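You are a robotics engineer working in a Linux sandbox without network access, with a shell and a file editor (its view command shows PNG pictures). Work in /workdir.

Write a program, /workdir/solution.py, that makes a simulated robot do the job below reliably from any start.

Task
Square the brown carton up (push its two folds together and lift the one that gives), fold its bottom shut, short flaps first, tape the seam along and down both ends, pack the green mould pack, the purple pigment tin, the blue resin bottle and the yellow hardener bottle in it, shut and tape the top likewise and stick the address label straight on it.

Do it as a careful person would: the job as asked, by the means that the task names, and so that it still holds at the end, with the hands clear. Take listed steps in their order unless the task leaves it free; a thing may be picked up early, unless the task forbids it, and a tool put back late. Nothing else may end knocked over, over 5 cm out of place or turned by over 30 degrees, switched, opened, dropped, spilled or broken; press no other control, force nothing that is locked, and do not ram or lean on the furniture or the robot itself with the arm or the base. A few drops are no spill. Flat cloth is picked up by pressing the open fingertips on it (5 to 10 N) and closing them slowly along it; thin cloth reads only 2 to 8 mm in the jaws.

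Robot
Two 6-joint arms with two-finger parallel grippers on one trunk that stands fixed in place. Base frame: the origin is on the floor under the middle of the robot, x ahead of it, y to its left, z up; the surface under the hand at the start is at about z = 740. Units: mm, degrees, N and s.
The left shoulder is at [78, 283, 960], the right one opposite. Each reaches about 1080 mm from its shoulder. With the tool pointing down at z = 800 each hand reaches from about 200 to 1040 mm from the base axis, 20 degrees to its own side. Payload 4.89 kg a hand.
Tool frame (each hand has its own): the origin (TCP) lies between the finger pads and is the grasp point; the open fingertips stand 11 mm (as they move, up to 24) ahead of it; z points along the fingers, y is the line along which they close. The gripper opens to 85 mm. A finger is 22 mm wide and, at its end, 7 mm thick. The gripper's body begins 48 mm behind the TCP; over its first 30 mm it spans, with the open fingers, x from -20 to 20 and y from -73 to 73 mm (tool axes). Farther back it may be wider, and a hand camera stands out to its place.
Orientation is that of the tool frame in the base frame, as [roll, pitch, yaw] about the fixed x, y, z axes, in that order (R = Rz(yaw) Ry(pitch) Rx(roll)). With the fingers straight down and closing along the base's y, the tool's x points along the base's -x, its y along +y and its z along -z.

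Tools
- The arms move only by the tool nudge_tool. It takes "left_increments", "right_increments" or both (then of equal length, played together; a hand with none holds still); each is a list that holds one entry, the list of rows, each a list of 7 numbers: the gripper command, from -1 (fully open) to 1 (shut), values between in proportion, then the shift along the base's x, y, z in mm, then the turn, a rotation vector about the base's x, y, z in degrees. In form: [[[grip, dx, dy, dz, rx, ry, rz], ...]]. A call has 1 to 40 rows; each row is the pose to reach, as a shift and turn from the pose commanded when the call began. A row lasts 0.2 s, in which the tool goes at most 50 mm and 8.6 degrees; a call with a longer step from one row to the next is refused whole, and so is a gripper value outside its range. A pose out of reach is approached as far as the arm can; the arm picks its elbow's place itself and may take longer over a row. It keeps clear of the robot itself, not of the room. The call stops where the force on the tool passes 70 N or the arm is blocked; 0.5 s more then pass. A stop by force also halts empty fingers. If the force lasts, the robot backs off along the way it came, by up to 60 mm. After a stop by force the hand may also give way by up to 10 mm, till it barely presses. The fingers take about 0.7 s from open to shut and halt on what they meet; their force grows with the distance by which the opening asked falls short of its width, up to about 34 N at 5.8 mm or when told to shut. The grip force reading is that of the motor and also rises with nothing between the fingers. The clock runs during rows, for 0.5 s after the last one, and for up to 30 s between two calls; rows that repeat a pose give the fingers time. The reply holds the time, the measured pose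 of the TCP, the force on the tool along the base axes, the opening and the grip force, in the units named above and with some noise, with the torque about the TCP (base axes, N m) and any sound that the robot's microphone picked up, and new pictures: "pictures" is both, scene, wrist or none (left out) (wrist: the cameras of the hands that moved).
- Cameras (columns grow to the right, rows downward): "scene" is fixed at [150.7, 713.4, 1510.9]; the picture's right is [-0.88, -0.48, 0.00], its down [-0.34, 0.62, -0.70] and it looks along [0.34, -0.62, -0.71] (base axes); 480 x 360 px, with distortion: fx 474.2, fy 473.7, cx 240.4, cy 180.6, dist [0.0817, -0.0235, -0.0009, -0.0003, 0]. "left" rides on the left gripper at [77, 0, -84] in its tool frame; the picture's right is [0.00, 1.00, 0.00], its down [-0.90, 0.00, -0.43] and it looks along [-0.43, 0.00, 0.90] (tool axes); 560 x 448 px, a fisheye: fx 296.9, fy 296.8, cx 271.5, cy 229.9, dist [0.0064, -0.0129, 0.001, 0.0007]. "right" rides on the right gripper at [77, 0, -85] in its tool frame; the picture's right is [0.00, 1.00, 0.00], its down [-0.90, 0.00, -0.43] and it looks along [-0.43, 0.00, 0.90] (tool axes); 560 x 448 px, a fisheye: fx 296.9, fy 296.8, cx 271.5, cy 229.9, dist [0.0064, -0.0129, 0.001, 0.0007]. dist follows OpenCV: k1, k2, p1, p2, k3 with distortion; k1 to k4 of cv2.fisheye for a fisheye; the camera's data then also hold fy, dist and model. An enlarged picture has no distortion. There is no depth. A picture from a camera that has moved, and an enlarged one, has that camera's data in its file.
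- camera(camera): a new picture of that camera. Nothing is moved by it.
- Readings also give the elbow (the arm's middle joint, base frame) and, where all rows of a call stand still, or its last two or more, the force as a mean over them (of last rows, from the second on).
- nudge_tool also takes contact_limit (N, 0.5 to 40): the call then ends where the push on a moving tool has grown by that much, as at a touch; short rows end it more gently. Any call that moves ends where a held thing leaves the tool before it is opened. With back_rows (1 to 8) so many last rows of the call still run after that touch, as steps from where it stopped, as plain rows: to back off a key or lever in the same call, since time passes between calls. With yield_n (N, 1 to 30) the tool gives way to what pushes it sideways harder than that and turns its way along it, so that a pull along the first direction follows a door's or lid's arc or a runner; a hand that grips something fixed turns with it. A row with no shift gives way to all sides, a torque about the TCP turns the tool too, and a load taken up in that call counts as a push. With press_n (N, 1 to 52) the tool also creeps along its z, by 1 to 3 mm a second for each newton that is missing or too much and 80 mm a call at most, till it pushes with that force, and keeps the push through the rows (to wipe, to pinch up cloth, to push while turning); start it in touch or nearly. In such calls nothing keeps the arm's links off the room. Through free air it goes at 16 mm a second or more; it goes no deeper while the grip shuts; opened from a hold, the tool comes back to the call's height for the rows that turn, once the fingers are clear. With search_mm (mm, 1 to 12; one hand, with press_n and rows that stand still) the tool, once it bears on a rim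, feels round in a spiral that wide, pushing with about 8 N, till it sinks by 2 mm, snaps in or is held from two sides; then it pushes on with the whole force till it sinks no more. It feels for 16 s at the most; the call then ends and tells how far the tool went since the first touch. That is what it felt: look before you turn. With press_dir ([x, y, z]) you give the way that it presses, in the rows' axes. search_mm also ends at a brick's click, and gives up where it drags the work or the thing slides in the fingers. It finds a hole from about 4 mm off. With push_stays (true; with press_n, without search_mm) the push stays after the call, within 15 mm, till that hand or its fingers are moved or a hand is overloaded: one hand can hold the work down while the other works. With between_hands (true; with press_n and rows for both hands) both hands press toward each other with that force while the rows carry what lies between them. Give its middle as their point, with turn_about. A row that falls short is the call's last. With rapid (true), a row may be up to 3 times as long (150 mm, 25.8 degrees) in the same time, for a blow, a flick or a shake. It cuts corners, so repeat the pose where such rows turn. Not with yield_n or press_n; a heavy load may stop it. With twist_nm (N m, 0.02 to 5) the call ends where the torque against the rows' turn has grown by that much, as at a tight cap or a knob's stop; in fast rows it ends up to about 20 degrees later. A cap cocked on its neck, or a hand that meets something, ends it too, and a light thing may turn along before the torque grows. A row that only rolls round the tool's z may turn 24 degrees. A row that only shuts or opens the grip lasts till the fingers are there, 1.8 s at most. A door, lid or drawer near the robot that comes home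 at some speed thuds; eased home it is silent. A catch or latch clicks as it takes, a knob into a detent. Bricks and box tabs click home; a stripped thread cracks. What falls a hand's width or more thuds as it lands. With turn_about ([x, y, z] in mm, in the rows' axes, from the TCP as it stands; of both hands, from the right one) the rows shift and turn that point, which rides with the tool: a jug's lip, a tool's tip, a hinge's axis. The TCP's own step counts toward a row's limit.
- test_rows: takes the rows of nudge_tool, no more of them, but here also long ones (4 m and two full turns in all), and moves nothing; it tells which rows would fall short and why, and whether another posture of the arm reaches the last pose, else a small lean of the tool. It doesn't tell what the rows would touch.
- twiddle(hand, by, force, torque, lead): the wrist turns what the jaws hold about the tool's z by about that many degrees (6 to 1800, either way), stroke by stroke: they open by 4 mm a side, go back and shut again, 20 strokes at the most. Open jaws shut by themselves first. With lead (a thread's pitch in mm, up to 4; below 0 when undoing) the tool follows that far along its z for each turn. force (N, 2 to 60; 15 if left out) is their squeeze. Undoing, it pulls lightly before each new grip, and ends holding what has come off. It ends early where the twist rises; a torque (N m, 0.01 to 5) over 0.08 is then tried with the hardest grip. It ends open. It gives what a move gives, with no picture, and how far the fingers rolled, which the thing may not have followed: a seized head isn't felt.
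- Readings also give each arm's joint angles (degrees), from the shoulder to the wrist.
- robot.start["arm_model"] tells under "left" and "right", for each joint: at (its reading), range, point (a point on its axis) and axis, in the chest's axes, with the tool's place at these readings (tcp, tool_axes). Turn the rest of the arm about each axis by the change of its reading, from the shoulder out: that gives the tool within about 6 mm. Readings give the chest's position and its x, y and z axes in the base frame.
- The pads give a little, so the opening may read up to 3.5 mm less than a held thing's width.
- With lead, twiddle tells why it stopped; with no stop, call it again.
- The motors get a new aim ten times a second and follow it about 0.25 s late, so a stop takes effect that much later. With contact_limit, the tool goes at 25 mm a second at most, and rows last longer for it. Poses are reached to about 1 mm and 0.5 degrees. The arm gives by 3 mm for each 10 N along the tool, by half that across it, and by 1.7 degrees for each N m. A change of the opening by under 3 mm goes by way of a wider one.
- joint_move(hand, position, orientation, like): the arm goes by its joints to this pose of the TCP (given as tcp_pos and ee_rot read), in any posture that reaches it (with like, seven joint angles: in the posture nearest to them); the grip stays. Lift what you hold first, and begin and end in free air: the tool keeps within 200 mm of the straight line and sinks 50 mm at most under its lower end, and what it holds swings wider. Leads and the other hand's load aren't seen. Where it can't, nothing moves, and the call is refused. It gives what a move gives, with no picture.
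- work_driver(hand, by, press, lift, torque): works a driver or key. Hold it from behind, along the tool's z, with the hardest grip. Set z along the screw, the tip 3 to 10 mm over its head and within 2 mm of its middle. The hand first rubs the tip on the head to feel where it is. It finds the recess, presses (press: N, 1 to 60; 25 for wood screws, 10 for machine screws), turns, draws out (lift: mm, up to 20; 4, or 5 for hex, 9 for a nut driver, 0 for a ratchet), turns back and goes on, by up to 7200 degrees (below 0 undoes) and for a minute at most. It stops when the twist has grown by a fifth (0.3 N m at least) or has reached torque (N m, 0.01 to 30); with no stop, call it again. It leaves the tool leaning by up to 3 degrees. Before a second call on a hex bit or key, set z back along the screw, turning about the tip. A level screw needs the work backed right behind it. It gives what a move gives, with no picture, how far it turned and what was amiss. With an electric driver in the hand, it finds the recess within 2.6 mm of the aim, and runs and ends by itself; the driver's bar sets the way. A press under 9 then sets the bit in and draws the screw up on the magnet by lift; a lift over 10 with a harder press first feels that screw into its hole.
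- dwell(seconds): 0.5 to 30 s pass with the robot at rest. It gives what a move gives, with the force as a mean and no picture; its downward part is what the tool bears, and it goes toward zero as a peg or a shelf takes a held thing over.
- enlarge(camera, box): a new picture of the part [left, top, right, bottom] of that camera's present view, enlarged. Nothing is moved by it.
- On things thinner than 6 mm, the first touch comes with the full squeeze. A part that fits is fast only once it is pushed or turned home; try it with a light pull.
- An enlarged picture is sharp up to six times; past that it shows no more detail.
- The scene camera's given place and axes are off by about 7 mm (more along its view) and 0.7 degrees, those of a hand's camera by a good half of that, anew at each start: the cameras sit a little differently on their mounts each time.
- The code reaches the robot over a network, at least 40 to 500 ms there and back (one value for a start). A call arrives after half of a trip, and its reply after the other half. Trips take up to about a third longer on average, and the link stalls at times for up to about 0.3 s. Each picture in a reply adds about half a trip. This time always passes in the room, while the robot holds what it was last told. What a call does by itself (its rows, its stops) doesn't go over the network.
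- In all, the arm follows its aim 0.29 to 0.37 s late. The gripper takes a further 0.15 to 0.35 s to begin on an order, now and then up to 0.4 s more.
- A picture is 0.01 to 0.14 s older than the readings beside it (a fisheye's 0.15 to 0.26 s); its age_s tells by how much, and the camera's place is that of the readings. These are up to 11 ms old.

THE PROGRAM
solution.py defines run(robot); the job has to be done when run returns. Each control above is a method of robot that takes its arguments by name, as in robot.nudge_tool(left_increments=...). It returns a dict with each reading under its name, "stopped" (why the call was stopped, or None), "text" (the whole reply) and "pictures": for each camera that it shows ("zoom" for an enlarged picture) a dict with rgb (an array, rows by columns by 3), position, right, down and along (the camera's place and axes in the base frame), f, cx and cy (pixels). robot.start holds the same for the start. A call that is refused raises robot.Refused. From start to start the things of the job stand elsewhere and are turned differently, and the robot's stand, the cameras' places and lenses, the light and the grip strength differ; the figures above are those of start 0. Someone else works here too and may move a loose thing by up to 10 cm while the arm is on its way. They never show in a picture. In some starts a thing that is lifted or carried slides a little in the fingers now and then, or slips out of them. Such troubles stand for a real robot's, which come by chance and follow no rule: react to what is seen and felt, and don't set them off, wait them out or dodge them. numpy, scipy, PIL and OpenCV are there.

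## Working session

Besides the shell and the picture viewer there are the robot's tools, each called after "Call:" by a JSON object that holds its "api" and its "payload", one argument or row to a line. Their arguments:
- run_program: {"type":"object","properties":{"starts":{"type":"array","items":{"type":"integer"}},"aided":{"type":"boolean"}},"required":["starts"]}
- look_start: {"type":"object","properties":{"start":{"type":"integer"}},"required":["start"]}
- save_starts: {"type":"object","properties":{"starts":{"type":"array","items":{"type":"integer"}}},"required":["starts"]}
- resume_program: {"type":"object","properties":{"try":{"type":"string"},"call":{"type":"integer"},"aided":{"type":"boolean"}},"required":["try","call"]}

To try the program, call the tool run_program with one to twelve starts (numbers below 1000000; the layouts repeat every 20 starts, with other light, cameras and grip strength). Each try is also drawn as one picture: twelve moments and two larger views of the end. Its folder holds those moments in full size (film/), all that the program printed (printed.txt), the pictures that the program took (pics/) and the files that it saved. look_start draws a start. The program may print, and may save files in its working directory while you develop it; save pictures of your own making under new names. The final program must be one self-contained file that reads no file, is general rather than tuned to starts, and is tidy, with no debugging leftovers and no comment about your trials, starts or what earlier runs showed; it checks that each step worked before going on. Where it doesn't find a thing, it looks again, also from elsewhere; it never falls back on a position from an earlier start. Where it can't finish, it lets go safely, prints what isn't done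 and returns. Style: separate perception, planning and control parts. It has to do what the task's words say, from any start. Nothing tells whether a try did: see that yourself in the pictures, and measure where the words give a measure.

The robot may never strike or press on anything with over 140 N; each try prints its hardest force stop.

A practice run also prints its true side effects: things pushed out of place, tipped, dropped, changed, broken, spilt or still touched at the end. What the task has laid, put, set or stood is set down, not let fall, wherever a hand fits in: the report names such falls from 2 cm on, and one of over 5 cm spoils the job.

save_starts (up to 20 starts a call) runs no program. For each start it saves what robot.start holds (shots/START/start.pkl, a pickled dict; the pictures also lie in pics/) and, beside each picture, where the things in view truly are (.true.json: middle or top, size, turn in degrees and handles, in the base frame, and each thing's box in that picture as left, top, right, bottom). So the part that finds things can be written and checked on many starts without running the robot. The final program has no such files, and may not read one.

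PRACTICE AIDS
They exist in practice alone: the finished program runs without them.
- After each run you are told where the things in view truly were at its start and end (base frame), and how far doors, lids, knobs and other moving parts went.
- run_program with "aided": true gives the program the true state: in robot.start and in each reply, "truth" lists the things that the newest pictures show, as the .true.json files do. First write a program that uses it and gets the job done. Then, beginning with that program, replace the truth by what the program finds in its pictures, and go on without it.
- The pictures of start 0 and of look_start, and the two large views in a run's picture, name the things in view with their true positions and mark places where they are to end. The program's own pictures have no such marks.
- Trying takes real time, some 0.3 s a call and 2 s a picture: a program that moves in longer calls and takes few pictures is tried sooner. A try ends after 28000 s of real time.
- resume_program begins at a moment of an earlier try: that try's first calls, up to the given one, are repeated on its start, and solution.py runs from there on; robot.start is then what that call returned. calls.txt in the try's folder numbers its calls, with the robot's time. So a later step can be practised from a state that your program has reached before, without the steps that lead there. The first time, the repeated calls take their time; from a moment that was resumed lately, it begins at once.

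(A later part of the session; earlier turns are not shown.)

```bash
cd /workdir && sed -n 380,730p plan.py
```

```text
def flap_push(carton, wall, angle, reach, tilt, opening, gap=0):
    """Tool pose whose fingers bear on a flap's outer face, `reach` from its hinge."""
    R, out, along = leaning(tilt), vec(cos(angle), 0, sin(angle)), vec(-sin(angle), 0, cos(angle))
    hinge = Z * HINGE[wall % 2] + out * BOARD
    if angle < -tilt:
        return carton.wall(wall) @ fingertip(hinge + FLAP * along + (FLAP - reach) * R[:, 2] + gap * R[:, 0], R, opening, -1)
    return carton.wall(wall) @ fingertip(hinge + reach * along + out * (gap + 11 * abs(out @ R[:, 0])), R, opening)


def folding(carton, left):
    """Both hands fold a pair of flaps in, far enough to stay when they spring back."""
    walls, short = {"left": left, "right": (left + 2) % 4}, left % 2 == SHORT
    opening, first = 14 if short else 60, min(carton.upper[list(walls.values())]) - 4

    def poses(angles, gap=0):
        return {hand: [flap_push(carton, wall, angle, 48 if short else np.interp(angle, (30, 84), (50, 40)),
                                 np.interp(angle, *(((60, 120), (15, 10)) if short else ((-40, 0), (42, 30)))), opening, gap)
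                       for angle in angles] for hand, wall in walls.items()}

    def raised(stage, up, out):
        return {hand: [path[0] + up * Z + out * carton.wall(walls[hand]).R[:, 0]] for hand, path in stage.items()}

    middle, last, rest = (100, 160, 65) if short else (45, 93, 25)
    first = min(first, rest)
    beside = poses([first], 14)
    return Motion({hand: opening for hand in HANDS}, above=raised(beside, 70, 0 if short else 40), beside=beside,
                  fold=poses([*np.arange(first, middle, 14), middle]), crease=poses(np.linspace(middle, last, 6)[1:]),
                  back=poses(np.linspace(last, rest, 7)[1:]), away=raised(poses([rest]), 100, 40 if short else 70))


def plan_folding(carton, kind, obstacles):
    return roomiest((folding(carton, left) for left in ((0, 2) if kind == SHORT else (1,))), obstacles)


def splaying(carton):
    """Both hands bend the long flaps outward, out of the way of the packing."""
    def poses(angles, gap=0, rise=0):
        def pose(angle):
            R, inward = leaning(15), vec(-cos(angle), 0, sin(angle))
            return fingertip(Z * (HINGE[LONG] + rise) + 48 * vec(sin(angle), 0, cos(angle)) + inward * (gap + 11 * abs(inward @ R[:, 0])), R, 60)
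        return {hand: [carton.wall(wall) @ pose(angle) for angle in angles] for hand, wall in zip(HANDS, (1, 3))}

    return Motion({hand: 60 for hand in HANDS}, above=poses([0], 12, 50), inside=poses([0], 12), bend=poses([0, 15, 30, 45, 60, 75, 90, 100, 110]),
                  back=poses([90, 75, 60]), clear=poses([50], 10), away=poses([50], 10, 80))


# ================================================================ planning: taping

WALL_TILTS, CUT_TILTS = (-5, 58), (50, 44, 38, 33, 28)


def gun_pose(carton, x, z, tilt):
    """The gun with its roller on the seam's line, ready to roll toward -x."""
    R = rz(-90) @ ry(90) @ rz(tilt)
    return carton.frame @ Frame(vec(x, 0, z) - R @ ROLLER, R)


def tape_route():
    """Stations of the roller: x, z, the gun's tilt, the slope of the surface's normal from upright, the force."""
    wall, top = END + ROLLER_RADIUS, TOP + ROLLER_RADIUS
    first, last = WALL_TILTS

    def along(xs):
        return [(x, top, np.interp(x, (-80, -40, 0, 40, 88), (last, 42, 25, 10, first)), 0, np.interp(x, (-80, -20), (5.5, 9))) for x in xs]

    return dict(near=[(wall + 30, 60, first, 90, 0), (wall + 15, -2, first, 90, 0)],
                up=[(wall, z, first, 90, 4.5) for z in (-2, 10, 22, 34)],
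                corner=[(wall, TOP - 6, first, 90, 4.5)] + [(END + 12 * sin(a), TOP + 12 * cos(a), first, a, 4) for a in (90, 60, 30, 0)],
                held=along((88, 72, 56, 40)), free=along((24, 8, -8, -24, -42, -60, -78)), edge=along((-92,)),
                hop=[(x, z, last, 0, 0) for x, z in ((-104, top), (-112, 58), (-116, 46), (-116, 33))],
                down=[(-wall, z, last, -90, 5) for z in (33, 24, 15, 6, -3)],
                cut=[(-wall, -3, tilt, -90, 3.5) for tilt in CUT_TILTS],
                off=[(-wall - 30, -3, 45, -90, 0), (-wall - 40, 70, 45, -90, 0)])


def holding(carton, x, pitch, yaw):
    """The left hand's poses, with its openings, as it comes down on both long flaps and shuts them."""
    return [(carton.frame @ fingertip(vec(x, 0, z), ry(pitch) @ rz(yaw) @ DOWN, opening), opening)
            for z, opening in ((135, 85), (85, 85), (78, 70), (68, 56), (58, 44), (49, 44))]


def plan_taping(carton, grip, obstacles):
    """The gun's motion, and the left hand's holds at the near and at the far end while it rolls."""
    route, loads = tape_route(), {"right": carried(grip.inverse(), GUN_BALLS)}

    def gun(*stages):
        return [gun_pose(carton, *station[:3]) @ grip for stage in stages for station in route[stage][::2] + route[stage][-1:]]

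    def with_hold(path, x, pitch, yaw):
        hold = holding(carton, x, pitch, yaw)
        motion = Motion({"left": 70, "right": 22}, loads, roll={"left": [hold[0][0]] + [hold[-1][0]] * len(path), "right": path[:1] + path})
        motion.hold = hold
        return motion

    def best_hold(path, x, pitches):
        return roomiest((with_hold(path, x, pitch, yaw) for yaw in (0, 180) for pitch in pitches), obstacles)

    return Series([best_hold(gun("near", "up", "corner", "held"), -55, (-10, -20, 0)),
                   roomiest([Motion({"right": 22}, loads, roll={"right": gun("free")})], obstacles),
                   best_hold(gun("off", "cut", "down", "hop", "edge"), 60, (0, 10, -10))])


def plan_gun_pick(gun, obstacles):
    """The right hand takes the handle with its camera toward the head; the jaws may turn the gun a little."""
    def picking(tilt, skew):
        grip = gun @ Frame(HANDLE, rz(skew) @ leaning(-tilt))
        motion = Motion({"right": 60}, down={"right": [grip + 130 * Z, grip + 45 * Z, grip]})
        motion.hand, motion.tilt, motion.grip = "right", tilt, grip
        motion.gun = gun @ Frame(HANDLE, rz(skew)) - gun.R @ rz(skew) @ HANDLE
        motion.freight = np.vstack([carried(motion.gun + rise * Z, GUN_BALLS) for rise in (0, 40)]) if skew else motion.freight
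        return motion

    straight = roomiest((picking(tilt, 0) for tilt in (15, 22, 28, 8)), obstacles)
    if straight.ease >= TIGHT:
        return straight
    return roomiest((picking(tilt, skew) for skew in (0, -7, 7, -14, 14, -20, 20) for tilt in (15, 22, 28)), obstacles, 12)


def pivoting(pick, angles):
    """Tool poses that keep the pick's orientation while the gun pivots in the jaws with its head on the table."""
    tip = vec(141, -18, -GUN_HEIGHT)
    return [Frame(pick.gun @ (tip + ry(angle) @ (HANDLE - tip)), pick.grip.R) for angle in angles]


# ================================================================ planning: goods and label


# Grips of the goods: the fingers' tilt from the item's axis, and the slope from upright along which they come near.
STANDING_GRIPS = ((3, 0), (20, 20), (-20, 20), (35, 35), (-35, 35), (40, 75), (-40, 75))
RAISING_GRIPS, LYING_GRIPS = ((50, 15), (-40, 15)), ((90, 0), (-90, 0), (70, 0), (110, 0))


def goods_grip(item, tilt):
    deeper = item.width * np.interp(abs(tilt), (35, 40, 90), (0, 0.125, 0.25))
    return fingertip(Z * (item.height - item.depth + 3), rz(90) @ leaning(-tilt), item.width) @ Frame(deeper * Z)


def picking(item, foot, hand, tilt, slope):
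    """The way to an item that is to be taken or set down."""
    grip = goods_grip(item, tilt)
    pose = foot @ grip
    out = unit(-pose.R[:, 2] * (1, 1, 0))
    near = 45 * (out * sin(slope) + Z * cos(slope))
    far = near + (85 + 50 * (foot.p[2] > TABLE + 1)) * (out * sin(slope / 2) + Z * cos(slope / 2))
    motion = Motion({hand: item.width + 16}, down={hand: [pose + far, pose + near, pose]})
    motion.hand, motion.grip, motion.foot, motion.tilt, motion.slope = hand, grip, foot, tilt, slope
    motion.freight = np.vstack([item.balls(foot + shift) for shift in (near / 2, near, (near + far) / 2)])
    return motion


def plan_pick(item, foot, grips, obstacles, hands=HANDS):
    def twist(option):
        pose = foot.turned(option[1]) @ goods_grip(item, 0)
        return abs(joints_for(option[0], pose.p, pose.R)[5]) + 400 * (option[0] == "left")

    options = sorted(itertools.product(hands, range(0, 360, 15 if stands(foot) and not item.square else 90)), key=twist)
    return roomiest((picking(item, foot.turned(yaw), hand, tilt, slope) for tilt, slope in grips for hand, yaw in options
                     if stands(foot) or foot.turned(yaw).R[2, 1] * np.sign(tilt) < -0.9), obstacles)


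def plan_packing_pick(item, foot, obstacles):
    return plan_pick(item, foot, [(item.tilt, item.tilt - 3)], obstacles)


def plan_parking_pick(item, foot, obstacles, hands=HANDS):
    """Any grip of a standing item; of a lying one, if there is room, a grip in which it can be stood up."""
    pick = plan_pick(item, foot, STANDING_GRIPS if stands(foot) else RAISING_GRIPS, obstacles, hands)
    return pick if stands(foot) or pick.margin > 3 else plan_pick(item, foot, LYING_GRIPS, obstacles, hands)


def plan_put(item, bench, hand, yaws=(0, 180)):
    """The way of a held item to the free place in the carton that is nearest to its own."""
    carton, obstacles = bench.carton, bench.obstacles()
    packed = [other.block(foot) for other, foot in bench.goods.items() if other is not item and bench.inside(other)]
    swept = np.sqrt(FLAP ** 2 - (HINGE[SHORT] - FLOOR - item.height) ** 2) if not item.lean else 5
    limit = vec(HALF[SHORT] - swept, HALF[LONG] - 0.5) - item.width / 2

    def putting(x, y, yaw):
        lean = np.sign(x) * item.lean * (abs(x) > 30)
        edge = -np.sign(lean) * item.width / 2 * X
        feet = [carton.frame @ Frame(vec(x * part, y * part, FLOOR + z) + edge, ry(-lean)) @ Frame(-edge, rz(yaw))
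                for z, part in ((185, 0.6), (88, 0.85), (0, 1))]
        motion = Motion({hand: item.width + 10}, down={hand: [foot @ goods_grip(item, item.tilt) for foot in feet]})
        motion.hand, motion.yaw, motion.foot = hand, yaw, carton.frame @ Frame((x, y, FLOOR - 1), rz(yaw))
        return motion

    def room(motion):
        free = balls_to(item.balls(motion.foot), packed)
        return min(free, motion.room(obstacles) + 2) if free > 0 else free - 10

    steps = (0, -3, 3, -6, 6, *range(-132, 133, 12))
    places = sorted({tuple(np.clip(vec(x, y) + item.place, -limit, limit)) for x in steps for y in steps}, key=lambda place: norm(vec(*place) - item.place))
    return best_of((putting(*place, yaw) for place in places for yaw in yaws), room, 4, 40)[0]


def plan_parking(item, pick, bench, spot, busy):
    """The way down to a free place for an item, clear of some motions and good for taking it from there."""
    obstacles, low = bench.obstacles(item), busy.balls
    carton = upright(spot, SPLAYED)
    later, low = bench.obstacles(item, "carton") + [carton.hull()], low[low[:, 2] - low[:, 3] < TABLE + 140]
    here = (*item.middle(pick.foot)[:2], pick.foot.yaw)
    start = on_table(*here) if abs(pick.tilt) < 60 else item.lying(*here).turned(180 * (pick.tilt < 0))

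    def room(place):
        block = item.block(place)
        if not bench.supports(block.corners()):
            return -np.inf
        free = min(0.5 * balls_to(low, [block]), balls_to(item.balls(place), obstacles + later[-1:]) - 15)
        if free > 3:
            free = min(free, picking(item, place, pick.hand, pick.tilt, pick.slope).room(obstacles))
        if free > 3 and stands(place):
            return min(free, picking(item, place, pick.hand, item.tilt, 0).room(later))
        return min(free, plan_pick(item, place, RAISING_GRIPS, obstacles).margin) if free > 3 else free

    moves = itertools.product(range(-400, 401, 20), range(-400, 401, 20), (0, 90, -90, 180))
    moves = sorted(moves, key=lambda move: np.hypot(*move[:2]) + abs(move[2]))
    place, margin = best_of((moved(start, move) for move in moves), room, 18, 4000)
    require(margin > 3, f"there is no room to move the {item} aside")
    return picking(item, place, pick.hand, pick.tilt, pick.slope)


def pinching(slope, roll):
    """Fingers along +x and sloping down, closing across a sheet."""
    return ry(slope - 90) @ rz(roll) @ DOWN


def plan_peeling(label, obstacles):
    """The right hand pinches the label's free end and draws it off the feeder."""
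    def peeling(slope, roll):
        pose = label @ fingertip(vec(PINCH - 47, 0, LABEL_HEIGHT - 1.5 + 10 * sin(slope)), pinching(slope, roll), 0)
        back = -label.R[:, 0]
        motion = Motion({"right": 30}, near={"right": [pose + 45 * back + 70 * Z, pose + 40 * back]}, pinch={"right": [pose]},
                        draw={"right": [pose + 65 * back + 6 * Z]}, up={"right": [pose + 75 * back + 130 * Z]})
        motion.roll = roll
        return motion

    return roomiest((peeling(slope, roll) for slope in (25, 30, 35, 40) for roll in (90, -90)), obstacles)


def label_place(carton, side=-1):
    return carton.frame @ Frame((0, 33 * side, TOP))


def plan_labelling(carton, roll, obstacles, seat=Frame()):
    """The right hand lays the label down from its far end; the left one presses it on."""
    def labelling(side, slope, pitch, yaw):
        place, overhang = label_place(carton, side), LABEL_PART - PINCH

        def lay(x, z):
            tool = place @ fingertip(vec(x, 0, z) - overhang * vec(cos(slope), 0, -sin(slope)), pinching(slope, roll), 0)
            return pinched_label(tool) @ (pinched_label(tool) @ seat).inverse() @ tool

        def dab(x, z):
            return place @ fingertip(vec(x, 0, z), ry(pitch) @ rz(yaw) @ DOWN, 20)

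        arc = [lay(50 - 66 * cos(angle), 66 * sin(angle)) for angle in (46, 38, 25, 12, 4, 1)]
        out = arc[-1] + place.R @ vec(-26, 0, 4)
        aside = dab(60, 150) + place.R[:, 1] * 100
        motion = Motion({"left": 20, "right": 16}, lay={"left": [aside] * 7, "right": [lay(0, 110), *arc]},
                        press={"left": [dab(17, 70), dab(17, 8)], "right": arc[-1:] * 2},
                        out={"left": [dab(17, 0)] * 2, "right": [out, out + place.R @ vec(-20, 0, 60)]})
        motion.place, motion.dab = place, dab
        return motion

    return roomiest((labelling(side, slope, pitch, yaw) for side in (-1, 1) for slope in (32, 38)
                     for pitch, yaw in ((10, 180), (0, 180), (10, 0), (20, 180))), obstacles)


# ================================================================ planning: the work spot


def bottom_up(spot, upper=OPEN):
    return Carton(spot, upper).set_down()


def upright(spot, upper=OPEN):
    return Carton(spot, upper, SHUT).set_down()


def closing_steps(bench, carton):
    """Planners for the motions that shut and tape the carton's upper end."""
    folded = carton.changed(upper=FOLDED).blocks()
    return [lambda *without: plan_taping(carton, USUAL_GRIP, bench.obstacles("carton", "gun", *without)),
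            lambda *without: plan_gun_pick(bench.gun, bench.obstacles("carton", "gun", *without) + folded),
            lambda *without: plan_folding(carton, SHORT, bench.obstacles("carton", *without)),
            lambda *without: plan_folding(carton, LONG, bench.obstacles("carton", *without))]


def steps_before_packing(bench, bottom_spot, top_spot):
    return [lambda *without: plan_turning_over(bottom_up(bottom_spot, SHUT), top_spot, bench.obstacles("carton", *without)),
            lambda *without: roomiest([splaying(upright(top_spot))], bench.obstacles("carton", *without)),
            *closing_steps(bench, bottom_up(bottom_spot))]


def steps_at_top_spot(bench, spot):
    return [*closing_steps(bench, upright(spot, SPLAYED)), *steps_before_packing(bench, spot, spot)[:2],
            lambda *without: plan_peeling(bench.label, bench.obstacles("carton", "label", *without) + upright(spot, SHUT).blocks()),
            lambda *without: plan_labelling(upright(spot), 90, bench.obstacles("carton", "label", *without))]


def plan_spot(bench, steps_at, wish):
    """A place on the table near a wished one that has room for some steps, and few goods in the way."""
    order, best = list(range(len(steps_at(wish)))), 0

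    def room(spot):
        nonlocal best
        steps, margin = steps_at(spot), np.inf
        for k in list(order):
            margin = min(margin, steps[k](*GOODS).margin)
            if margin <= best + 0.5:
                order.insert(0, order.pop(order.index(k)))
                return -np.inf
        best = margin
        return margin

    def cost(spot):
        zone = Block(spot @ Frame(10 * X), (290, 290, 100), 40)
        crowd = sum(zone.distance(foot.p) < item.width / 2 for item, foot in bench.goods.items())
        return norm(spot.p - wish.p) + 2.5 * abs(spot.yaw - wish.yaw) + 60 * crowd

    obstacles, outline = bench.obstacles("carton", *GOODS), Block(Frame((0, 0, 50)), (220, 170, 100)).balls(5)
    spots = [on_table(x, y, yaw) for x in range(390, 700, 25) for y in range(-95, 230, 25) for yaw in range(-45, 46, 15)]
    spots = (spot for spot in sorted(spots, key=cost)
             if bench.supports(spot @ patch((-100, 100), (-70, 70))) and balls_to(carried(spot, outline), obstacles) > 0)
    spot, margin = best_of(itertools.islice(spots, 400), room, 14, 200)
    require(margin > 2, "there is no room on the table to work on the carton")
    return spot


def plan_spots(bench):
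    """Where the carton's bottom is shut, and where it is packed and its top is shut."""
    top_spot = plan_spot(bench, lambda spot: steps_at_top_spot(bench, spot), on_table(515, 30))
    return plan_spot(bench, lambda spot: steps_before_packing(bench, spot, top_spot), top_spot), top_spot


def plan_making_up(bench, flat, spot):
    """The motions that bring the flat carton to its place, square it and stand it on the work spot."""
    planners = [lambda *without: plan_squaring(flat, bench.obstacles("carton", *without)),
                lambda *without: plan_standing_up(squared(flat), spot, bench.obstacles("carton", *without))]
    if flat is not bench.flat:
        planners.append(lambda *without: plan_drag(bench.flat, flat, bench.obstacles("carton", *without)))
    return Series(map(sparing, planners))
```

```bash
cd /workdir && cat base.py
```

```text
"""Makes up, packs, tapes and labels a carton with two arms.

The parts, in order: geometry and shapes, perception, planning, control.
Lengths are in mm, angles in degrees and forces in N.
"""
import contextlib
import functools
import itertools
import re

import cv2
import numpy as np
from scipy import ndimage
from scipy.optimize import least_squares
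from scipy.spatial import ConvexHull

# ================================================================ geometry

HANDS = ("left", "right")
SIDE = {"left": 1, "right": -1}
OTHER = {"left": "right", "right": "left"}
X, Y, Z = np.eye(3)
TABLE = 740.0


class Failed(Exception):
    """A step cannot be finished."""


def require(condition, complaint):
    if not condition:
        raise Failed(complaint)


def vec(*values):
    return np.array(values, float)


def dot(a, b):
    return (a * b).sum(-1)


def norm(v):
    return np.sqrt(dot(v, v))


def unit(v):
    return v / (norm(v)[..., None] + 1e-12)


def sin(degrees):
    return np.sin(np.radians(degrees))


def cos(degrees):
    return np.cos(np.radians(degrees))


def wrap(degrees, period=360):
    return (degrees + period / 2) % period - period / 2


def heading(v):
    return np.degrees(np.arctan2(v[..., 1], v[..., 0]))


def level(angle):
    return np.stack([cos(angle), sin(angle), np.zeros_like(angle)], -1)


def turn(vector):
    return cv2.Rodrigues(np.radians(vector))[0]


def rotvec(matrix):
    return np.degrees(cv2.Rodrigues(matrix)[0][:, 0])


def rx(degrees):
    return turn(X * degrees)


def ry(degrees):
    return turn(Y * degrees)


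def rz(degrees):
    return turn(Z * degrees)


DOWN = ry(180)


def leaning(tilt):
    """Fingers down and leaning toward -x, with the camera toward +x."""
    return ry(tilt) @ rz(180) @ DOWN


class Frame:
    """A rigid pose. `@` chains frames or maps points out of the frame; `+` and `-` shift it."""

    def __init__(self, p=(0, 0, 0), R=np.eye(3)):
        self.p, self.R = np.array(p, float), R

    def __matmul__(self, other):
        if isinstance(other, Frame):
            return Frame(self.p + self.R @ other.p, self.R @ other.R)
        return self.p + np.asarray(other, float) @ self.R.T

    def __add__(self, shift):
        return Frame(self.p + shift, self.R)

    def __sub__(self, shift):
        return Frame(self.p - shift, self.R)

    def inverse(self):
        return Frame(-self.R.T @ self.p, self.R.T)

    def turned(self, yaw):
        return Frame(self.p, self.R @ rz(yaw))

    def toward(self, other, part):
        return Frame(self.p + (other.p - self.p) * part, turn(rotvec(other.R @ self.R.T) * part) @ self.R)

    def apart(self, other):
        return norm(other.p - self.p), norm(rotvec(other.R @ self.R.T))

    @property
    def yaw(self):
        return heading(self.R[:, 0])


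def on_table(x, y, yaw=0.0, z=TABLE):
    return Frame((x, y, z), rz(yaw))


def moved(pose, move):
    """A pose shifted and turned (x, y, yaw) on the table."""
    return Frame(pose.p + (*move[:2], 0), rz(move[2]) @ pose.R)


def ring(radius, x=0, y=0, count=12):
    return vec(x, y, 0) + radius * level(np.arange(count) * 360 / count)


def patch(xs, ys, z=0.0):
    return np.array([(x, y, z) for x in xs for y in ys], float)


def best_of(options, score, enough=np.inf, patience=np.inf):
    """The option with the highest score, with that score.

    The search ends at one that scores enough; after `patience` options half of that is enough."""
    top, choice = -np.inf, None
    for count, option in enumerate(options):
        value = score(option)
        if value > top:
            top, choice = value, option
        if top >= enough / (1 + min(count / patience, 1)):
            break
    return choice, top


class Block:
    """A box about a frame's origin, with its upright edges rounded by `blunt`."""

    def __init__(self, frame, size, blunt=0):
        self.frame, self.half, self.blunt = frame, np.array(size, float) / 2, blunt

    def distance(self, points):
        over = np.abs((points - self.frame.p) @ self.frame.R) - self.half
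        flat = over[..., :2] + self.blunt
        over = np.stack([norm(np.maximum(flat, 0)) + np.minimum(flat.max(-1), 0) - self.blunt, over[..., 2]], -1)
        return norm(np.maximum(over, 0)) + np.minimum(over.max(-1), 0)

    def top(self):
        return self.corners()[:, 2].max()

    def corners(self):
        return self.frame @ (self.half * list(itertools.product((-1, 1), repeat=3)))

    def balls(self, radius=12):
        """Balls (x, y, z, radius) along the edges."""
        radius = min(radius, self.half.min())
        axes = [np.linspace(radius - h, h - radius, int((h - radius) / 14) + 2) for h in self.half]
        grid = np.stack(np.meshgrid(*axes), -1).reshape(-1, 3)
        grid = np.unique(grid[(np.abs(grid) > self.half - radius - 0.1).sum(1) >= 2], axis=0)
        return np.column_stack([self.frame @ grid, np.full(len(grid), radius)])


def carried(frame, balls):
    return np.column_stack([frame @ balls[:, :3], balls[:, 3]])


# ================================================================ the robot's shape

UPPER_ARM, FOREARM, ARM_OFFSET, WRIST_LINK, WRIST_TO_TCP = 425.0, 392.0, 134.0, 100.0, 242.1
JOINT_LOW, JOINT_HIGH = vec(-165, -90, 12, -60, 8, -172), vec(165, 107, 158, 267, 168, 172)
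COLUMN = {hand: vec(60, 420 * SIDE[hand], 960) for hand in HANDS}
TRUNK = Block(Frame((20, 0, 600)), (320, 1100, 410))
LINK_BALLS = (3, 4, 9, 4, 11, 3, 4, 5)
EYE = Frame((77, 0, -85), ry(-25.5) @ rz(90))


def tool_pose(reply, hand):
    roll, pitch, yaw = reply[hand + "_ee_rot"]
    return Frame(reply[hand + "_tcp_pos"], rz(yaw) @ ry(pitch) @ rx(roll))


def joints_for(hand, p, R):
    """Joint angles of the elbow-up posture for tool poses (any number at once)."""
    side, z = SIDE[hand], R[..., 2]
    wrist = p - WRIST_TO_TCP * z - COLUMN[hand]
    swing = heading(wrist) + side * np.degrees(np.arcsin(np.clip(ARM_OFFSET / norm(wrist[..., :2]), -1, 1)))
    ahead, normal = level(swing), level(swing + 90)
    link = unit(np.cross(z, normal))
    end = wrist - WRIST_LINK * link
    u, v = dot(end, ahead), end[..., 2]
    bend = np.degrees(np.arccos(np.clip((u * u + v * v - UPPER_ARM ** 2 - FOREARM ** 2) / (2 * UPPER_ARM * FOREARM), -1, 1)))
    lean = np.degrees(np.arctan2(u, v) - np.arctan2(FOREARM * sin(bend), UPPER_ARM + FOREARM * cos(bend)))
    pitch = wrap(lean + bend - 14 - np.degrees(np.arctan2(dot(link, ahead), link[..., 2]))) + 104
    yaw = 90 + side * np.degrees(np.arctan2(dot(z, normal), dot(z, np.cross(normal, link))))
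    roll = side * np.degrees(np.arctan2(dot(np.cross(link, R[..., 0]), z), -dot(link, R[..., 0])))
    return np.stack([-side * swing, lean, bend, pitch, yaw, roll], -1)


def arm_at(hand, q):
    """Tool position, tool axes and the arm's links (start, end, radius) for joint angles."""
    side = SIDE[hand]
    ahead, normal = level(-side * q[..., 0]), level(90 - side * q[..., 0])

    def along(angle):
        return ahead * sin(angle)[..., None] + Z * cos(angle)[..., None]

    base, inward = COLUMN[hand] + 0 * ahead, -side * normal
    elbow = base + UPPER_ARM * along(q[..., 1])
    end = elbow + FOREARM * along(q[..., 1] + q[..., 2])
    link = along(q[..., 1] + q[..., 2] - q[..., 3] + 90)
    wrist = end + ARM_OFFSET * inward + WRIST_LINK * link
    z = np.cross(normal, link) * sin(q[..., 4:5]) + inward * cos(q[..., 4:5])
    x = -link * cos(q[..., 5:6]) + side * np.cross(z, link) * sin(q[..., 5:6])
    links = [(base - 160 * Z, base + 10 * Z, 62), (base, base + 148 * inward, 62),
             (base + 138 * inward, elbow + 138 * inward, 52), (elbow + 148 * inward, elbow + 7 * inward, 60),
             (elbow + 7 * inward, end + 7 * inward, 42), (end - 8 * inward, end + 70 * inward, 42),
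             (wrist - 125 * link, wrist - 50 * link, 46), (wrist - 25 * z, wrist + 100 * z, 43)]
    return wrist + WRIST_TO_TCP * z, np.stack([x, np.cross(z, x), z], -1), links


def tip_reach(opening):
    """How far the fingertips stand ahead of the TCP."""
    return np.sqrt(57.15 ** 2 - (opening / 2 - 4.9) ** 2) - 33


def gripper_balls(opening):
    """The gripper's body, camera and fingers as balls in the tool frame."""
    tip, half = tip_reach(opening), opening / 2
    balls = [(0, 0, -80, 32), (0, 0, -110, 38), (87, 0, -98, 21), (58, 0, -112, 14), (-47, 0, -110, 19)]
    for s in (1, -1):
        balls += [(x, s * (half + 4), tip - z, 6) for x in (-5, 5) for z in (6, 17, 28)]
        balls += [(0, s * (half + 9), tip - 42, 15), (0, s * (half * 0.7 + 24), tip - 60, 19), (0, s * (44 + half * 0.22), -62, 19)]
    return np.array(balls, float)


def fingertip(point, R, opening, edge=0):
    """Tool pose that puts the fingertips (edge 1 or -1: their edge toward or away from the camera) at a point."""
    return Frame(point - R @ vec(11 * edge, 0, tip_reach(opening)), R)


def ball_gap(a, b):
    """Least gap between two sets of balls, moment by moment."""
    squares = dot(a[..., :3], a[..., :3])[:, :, None] + dot(b[..., :3], b[..., :3])[:, None] - 2 * a[..., :3] @ b[..., :3].swapaxes(1, 2)
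    return (np.sqrt(np.maximum(squares, 0)) - a[:, :, None, 3] - b[:, None, :, 3]).min((1, 2))


class Sweep:
    """One arm in a series of tool poses, as balls. Its measures have a value for each pose."""

    def __init__(self, hand, poses, opening, load=None):
        p, R = np.array([pose.p for pose in poses]), np.array([pose.R for pose in poses])
        self.q = joints_for(hand, p, R)
        arm = [np.concatenate([a + (b - a) * t, np.full((len(p), 1), r)], -1)
               for (a, b, r), count in zip(arm_at(hand, self.q)[2], LINK_BALLS) for t in np.linspace(0, 1, count)]
        tool = gripper_balls(opening) if load is None else np.vstack([gripper_balls(opening), load])
        tool = np.concatenate([p[:, None] + np.einsum("nij,kj->nki", R, tool[:, :3]),
                               np.broadcast_to(tool[:, 3:], (len(p), len(tool), 1))], -1)
        self.balls = np.concatenate([np.stack(arm, 1), tool], 1)

    def links(self, first, last=None):
        return self.balls[:, sum(LINK_BALLS[:first]):last and sum(LINK_BALLS[:last])]

    def ease(self):
        """Margins to the joint limits, the arm's own links, the trunk and the table, on the scale of a gap in mm."""
        body = self.links(3)[:, :sum(LINK_BALLS[3:]) + 5]
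        return np.min([5 * np.minimum(self.q - JOINT_LOW, JOINT_HIGH - self.q).min(1), 2 * (ball_gap(self.links(0, 3), self.links(6)) - 24),
                       ball_gap(self.links(4, 5), self.links(8)) - 10, self.gaps([TRUNK]), (body[..., 2] - body[..., 3]).min(1) - TABLE], 0)

    @property
    def jumps(self):
        return np.abs(np.diff(self.q, axis=0)).max(initial=0) > 100

    def gaps(self, obstacles, far=60.0):
        """Least gaps to obstacles, up to `far`."""
        balls = self.links(3)
        gaps, bottoms = np.full(balls.shape[:2], far), balls[..., 2] - balls[..., 3]
        for obstacle in obstacles:
            low = bottoms < obstacle.top + far
            gaps[low] = np.minimum(gaps[low], obstacle.distance(balls[low, :3]) - balls[low, 3])
        return gaps.min(1)


def balls_to(balls, obstacles, far=100.0):
    """Least gap between balls and obstacles, up to `far`."""
    balls = balls.reshape(-1, 4)
    bottoms = balls[:, 2] - balls[:, 3]
    for obstacle in sorted(obstacles, key=lambda obstacle: obstacle.top):
        low = balls[bottoms < obstacle.top + far]
        far = min(far, (obstacle.distance(low[:, :3]) - low[:, 3]).min(initial=far))
    return far


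# ================================================================ the things' shapes


class Item:
    """One of the goods. Its frame lies under its foot, with z along it.

    It is held `depth` below its top with the fingers tilted, and may lean on its way to its place on the carton's floor."""

    def __init__(self, name, colour, width, height, depth, tilt, place, lean=0, square=False, cap=0):
        self.name, self.colour, self.width, self.height, self.square, self.cap = name, colour, width, height, square, cap
        self.depth, self.tilt, self.place, self.lean = depth, tilt, place, lean

    def __str__(self):
        return self.name

    def middle(self, foot):
        return foot @ (Z * self.height / 2)

    def block(self, foot):
        return Block(Frame(self.middle(foot), foot.R), (self.width, self.width, self.height), 0 if self.square else self.width / 2)

    def balls(self, foot):
        if self.square:
            return self.block(foot).balls()
        ends = min(self.width, self.height) / 2
        return carried(foot, np.array([(0, 0, z, self.width / 2) for z in np.linspace(ends, self.height - ends, 3)]))

    def lying(self, x, y, yaw, base=TABLE):
        """Its frame as it lies on its side with its middle over a point."""
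        return Frame((x, y, base + self.width / 2), rz(yaw) @ rx(-90)) @ Frame(-Z * self.height / 2)


def stands(foot):
    return foot.R[2, 2] > 0.9


# The tall goods stand where the short flaps pass them as they are creased.
GOODS = (Item("green mould pack", "green", 55, 42, 21, 17, (0, -37), square=True),
         Item("purple pigment tin", "purple", 41, 32, 19, 8, (-60, 12), lean=21),
         Item("blue resin bottle", "blue", 38, 80, 40, 12, (-11, 45), cap=12),
         Item("yellow hardener bottle", "yellow", 31, 70, 35, 5, (14, 11), cap=12))

BOARD, FLAP = 3.5, 65.0
HALF, HINGE = (95.0, 65.0), (47.0, 51.0)  # of the short and the long walls: distance from the middle, height of the hinges
SHORT, LONG = 0, 1
END, TOP, FLOOR = HALF[SHORT] + BOARD, 53.0, -46.0
OPEN, FOLDED, SHUT, SPLAYED = (0, 0, 0, 0), (86, 42, 86, 42), (90, 90, 90, 90), (0, -58, 0, -58)


class Carton:
    """The erected carton: x along its seam, z toward the end that is being worked on.

    Walls and flaps count round from +x; a flap's angle counts inward from upright."""

    def __init__(self, frame, upper=OPEN, lower=OPEN, skew=0.0):
        self.frame, self.upper, self.lower, self.skew = frame, vec(*upper), vec(*lower), skew

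    def changed(self, **changes):
        return Carton(**{**vars(self), **changes})

    def with_flaps(self, kind, angle):
        return self.changed(upper=np.where(np.arange(4) % 2 == kind, angle, self.upper))

    def reversed(self):
        """The same carton, described from its other end."""
        return Carton(self.frame @ Frame(R=rx(180)), self.lower[[0, 3, 2, 1]], self.upper[[0, 3, 2, 1]], -self.skew)

    def forward(self):
        """The same carton, described with x away from the robot."""
        if self.frame.R[0, 0] >= 0:
            return self
        return Carton(self.frame.turned(180), np.roll(self.upper, 2), np.roll(self.lower, 2), self.skew)

    def wall(self, k):
        """Frame in the middle of a wall's inner face, with x outward."""
        across = HALF[LONG] * vec(sin(self.skew), cos(self.skew), 0)
        middle = (HALF[SHORT] * X, across)[k % 2] * (1 if k < 2 else -1)
        return self.frame @ Frame(middle, rz(90 * k - self.skew * (k % 2 == SHORT)))

    def flap(self, k, end=1):
        hinge = self.wall(k) @ Frame((BOARD / 2, 0, end * HINGE[k % 2]), ry(-end * (self.upper if end > 0 else self.lower)[k]))
        return Block(hinge @ Frame(Z * end * FLAP / 2), (BOARD, 2 * HALF[1 - k % 2] - 4, FLAP))

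    def walls(self):
        return [Block(self.wall(k) @ Frame(X * BOARD / 2), (BOARD, 2 * HALF[1 - k % 2] + BOARD, 2 * HINGE[k % 2])) for k in range(4)]

    def panels(self):
        return self.walls() + [self.flap(k, end) for end in (1, -1) for k in range(4)]

    def hull(self, panels=None):
        corners = self.frame.inverse() @ np.vstack([panel.corners() for panel in panels or self.panels()])
        return Block(self.frame @ Frame((corners.min(0) + corners.max(0)) / 2), np.ptp(corners, axis=0))

    def blocks(self):
        """The carton as an obstacle: its upper flaps and its body, which is hollow while it stands wide open."""
        panels = self.panels()
        return panels[:8] if self.gapes else [self.hull(panels[:4] + panels[8:]), *panels[4:8]]

    @property
    def lies(self):
        return abs(self.frame.R[2, 1]) > 0.7

    @property
    def gapes(self):
        return self.upper[LONG] < -20

    def set_down(self):
        """The same carton at the height at which it rests on the table."""
        return self.changed(frame=self.frame + Z * (TABLE - self.hull().corners()[:, 2].min()))


# The flat carton's frame lies under its middle, with x toward its top and y toward the fold that stays down.
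STAYING_FOLD, RISING_FOLD = 157.0, -163.0


def flat_block(flat):
    return Block(flat @ Frame((0, (STAYING_FOLD + RISING_FOLD) / 2, 6)), (232, STAYING_FOLD - RISING_FOLD, 12))


# The gun's frame lies in its middle, with x toward its head and z along the roll's axle.
GUN_HEIGHT, GUN_WEIGHT, HUB_RADIUS, HUB_FACE = 29.0, vec(0, 0, -4.0), 35.6, 25.0
USUAL_GRIP = Frame((-55.5, -17.5, -6.5), leaning(-34))
HANDLE, ROLL, ROLLER, ROLLER_RADIUS = vec(-48, -18, 0), vec(36.5, 8, 0), vec(141.5, -51, 0), 12.0
GUN_BALLS = np.vstack([[(*ROLL + 30 * level(angle), 27) for angle in range(0, 360, 40)], [(x, -18, 0, 16) for x in range(-140, -20, 22)],
                       [(141, -51, z, 13) for z in (-16, 0, 16)], [(100, -35, z, 22) for z in (-8, 8)]])


def gun_blocks(gun):
    return [Block(gun @ Frame(ROLL), (109, 109, 50), 54.5), Block(gun @ Frame(ROLL), (36, 36, 60), 18),
            Block(gun @ Frame((-90, -18, 0)), (126, 22, 36)), Block(gun @ Frame((105, -30, 0), rz(-30)), (104, 56, 58), 14)]


# The label's frame lies on the table under its middle, with x toward the feeder; the leaflet's at its foot, with x to the back.
LABEL_HEIGHT, LABEL_PART, PINCH = 75.0, 100 / 3, 13.0
HELD_LABEL_BALLS = np.array([(x, 0, z, 12) for x in (-16, 16) for z in (35, 60, 85, 105)], float)


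def feeder_blocks(label):
    return [Block(label @ Frame((80, 0, 37)), (140, 72, 74)), Block(label @ Frame((100, 0, 68)), (100, 72, 136))]


def label_block(label):
    return Block(label @ Frame(Z * LABEL_HEIGHT), (100, 54, 6))


def pinched_label(tool):
    """The frame of a label that stands straight out of shut fingers, face up."""
    ahead, up = tool.R[:, 2], tool.R[:, 1] * np.sign(tool.R[2, 1])
    return Frame(tool.p + (tip_reach(0) - PINCH + 50) * ahead, np.column_stack([ahead, np.cross(up, ahead), up]))


def leaflet_blocks(leaflet):
    """The leaning board, and the wall behind it."""
    return [Block(leaflet @ Frame((104, 0, 132), ry(36)), (14, 424, 330)), Block(leaflet @ Frame((305, 0, 500)), (200, 3000, 1000))]


class Bench:
    """What is known of the table and of the things on it."""

    def __init__(self, fixed, table, flat, gun, label, goods):
        self.fixed, self.table, self.flat, self.gun, self.label, self.goods = fixed, table, flat, gun, label, goods
        self.carton, self.taken, self.packed = None, set(), set()

    def pose(self, thing):
        """Where a thing is: one of the goods, or "carton", "gun" or "label"."""
        return {**self.goods, "carton": self.carton.frame if self.carton else self.flat, "gun": self.gun, "label": self.label}[thing]

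    def put(self, thing, pose):
        if thing in GOODS:
            self.goods[thing] = pose
        elif thing == "carton" and self.carton:
            self.goods.update({item: pose @ self.carton.frame.inverse() @ foot for item, foot in self.goods.items() if self.inside(item)})
            self.carton = self.carton.changed(frame=pose)
        else:
            setattr(self, "flat" if thing == "carton" else thing, pose)

    def floors(self, point):
        """The heights on which a thing may rest at a point: the table's, or else those of the open carton's floor and of the goods on it."""
        if self.carton and self.carton.gapes and (np.abs(self.carton.frame.inverse() @ point)[:2] < HALF).all():
            return [self.carton.frame.p[2] + FLOOR + rise for rise in (-1, 19, 39)]
        return [TABLE]

    def inside(self, item):
        return self.floors(item.middle(self.goods[item]))[0] > TABLE

    def movable(self, *leaving):
        """The goods that could be moved aside, but for some."""
        return [item for item in GOODS if item not in (*leaving, *self.taken) and not self.inside(item)]

    def obstacles(self, *without):
        things = {item: [item.block(foot)] for item, foot in self.goods.items()}
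        things.update(gun=gun_blocks(self.gun), label=[label_block(self.label)],
                      carton=self.carton.blocks() if self.carton else [flat_block(self.flat)])
        return self.fixed + [block for name, blocks in things.items() if name not in {*without, *self.taken} for block in blocks]

    def supports(self, points):
        """Whether points lie over the part of the table that is known to be there."""
        return (points[..., :2] @ self.table[:, :2].T + self.table[:, 2]).max() <= 0
```

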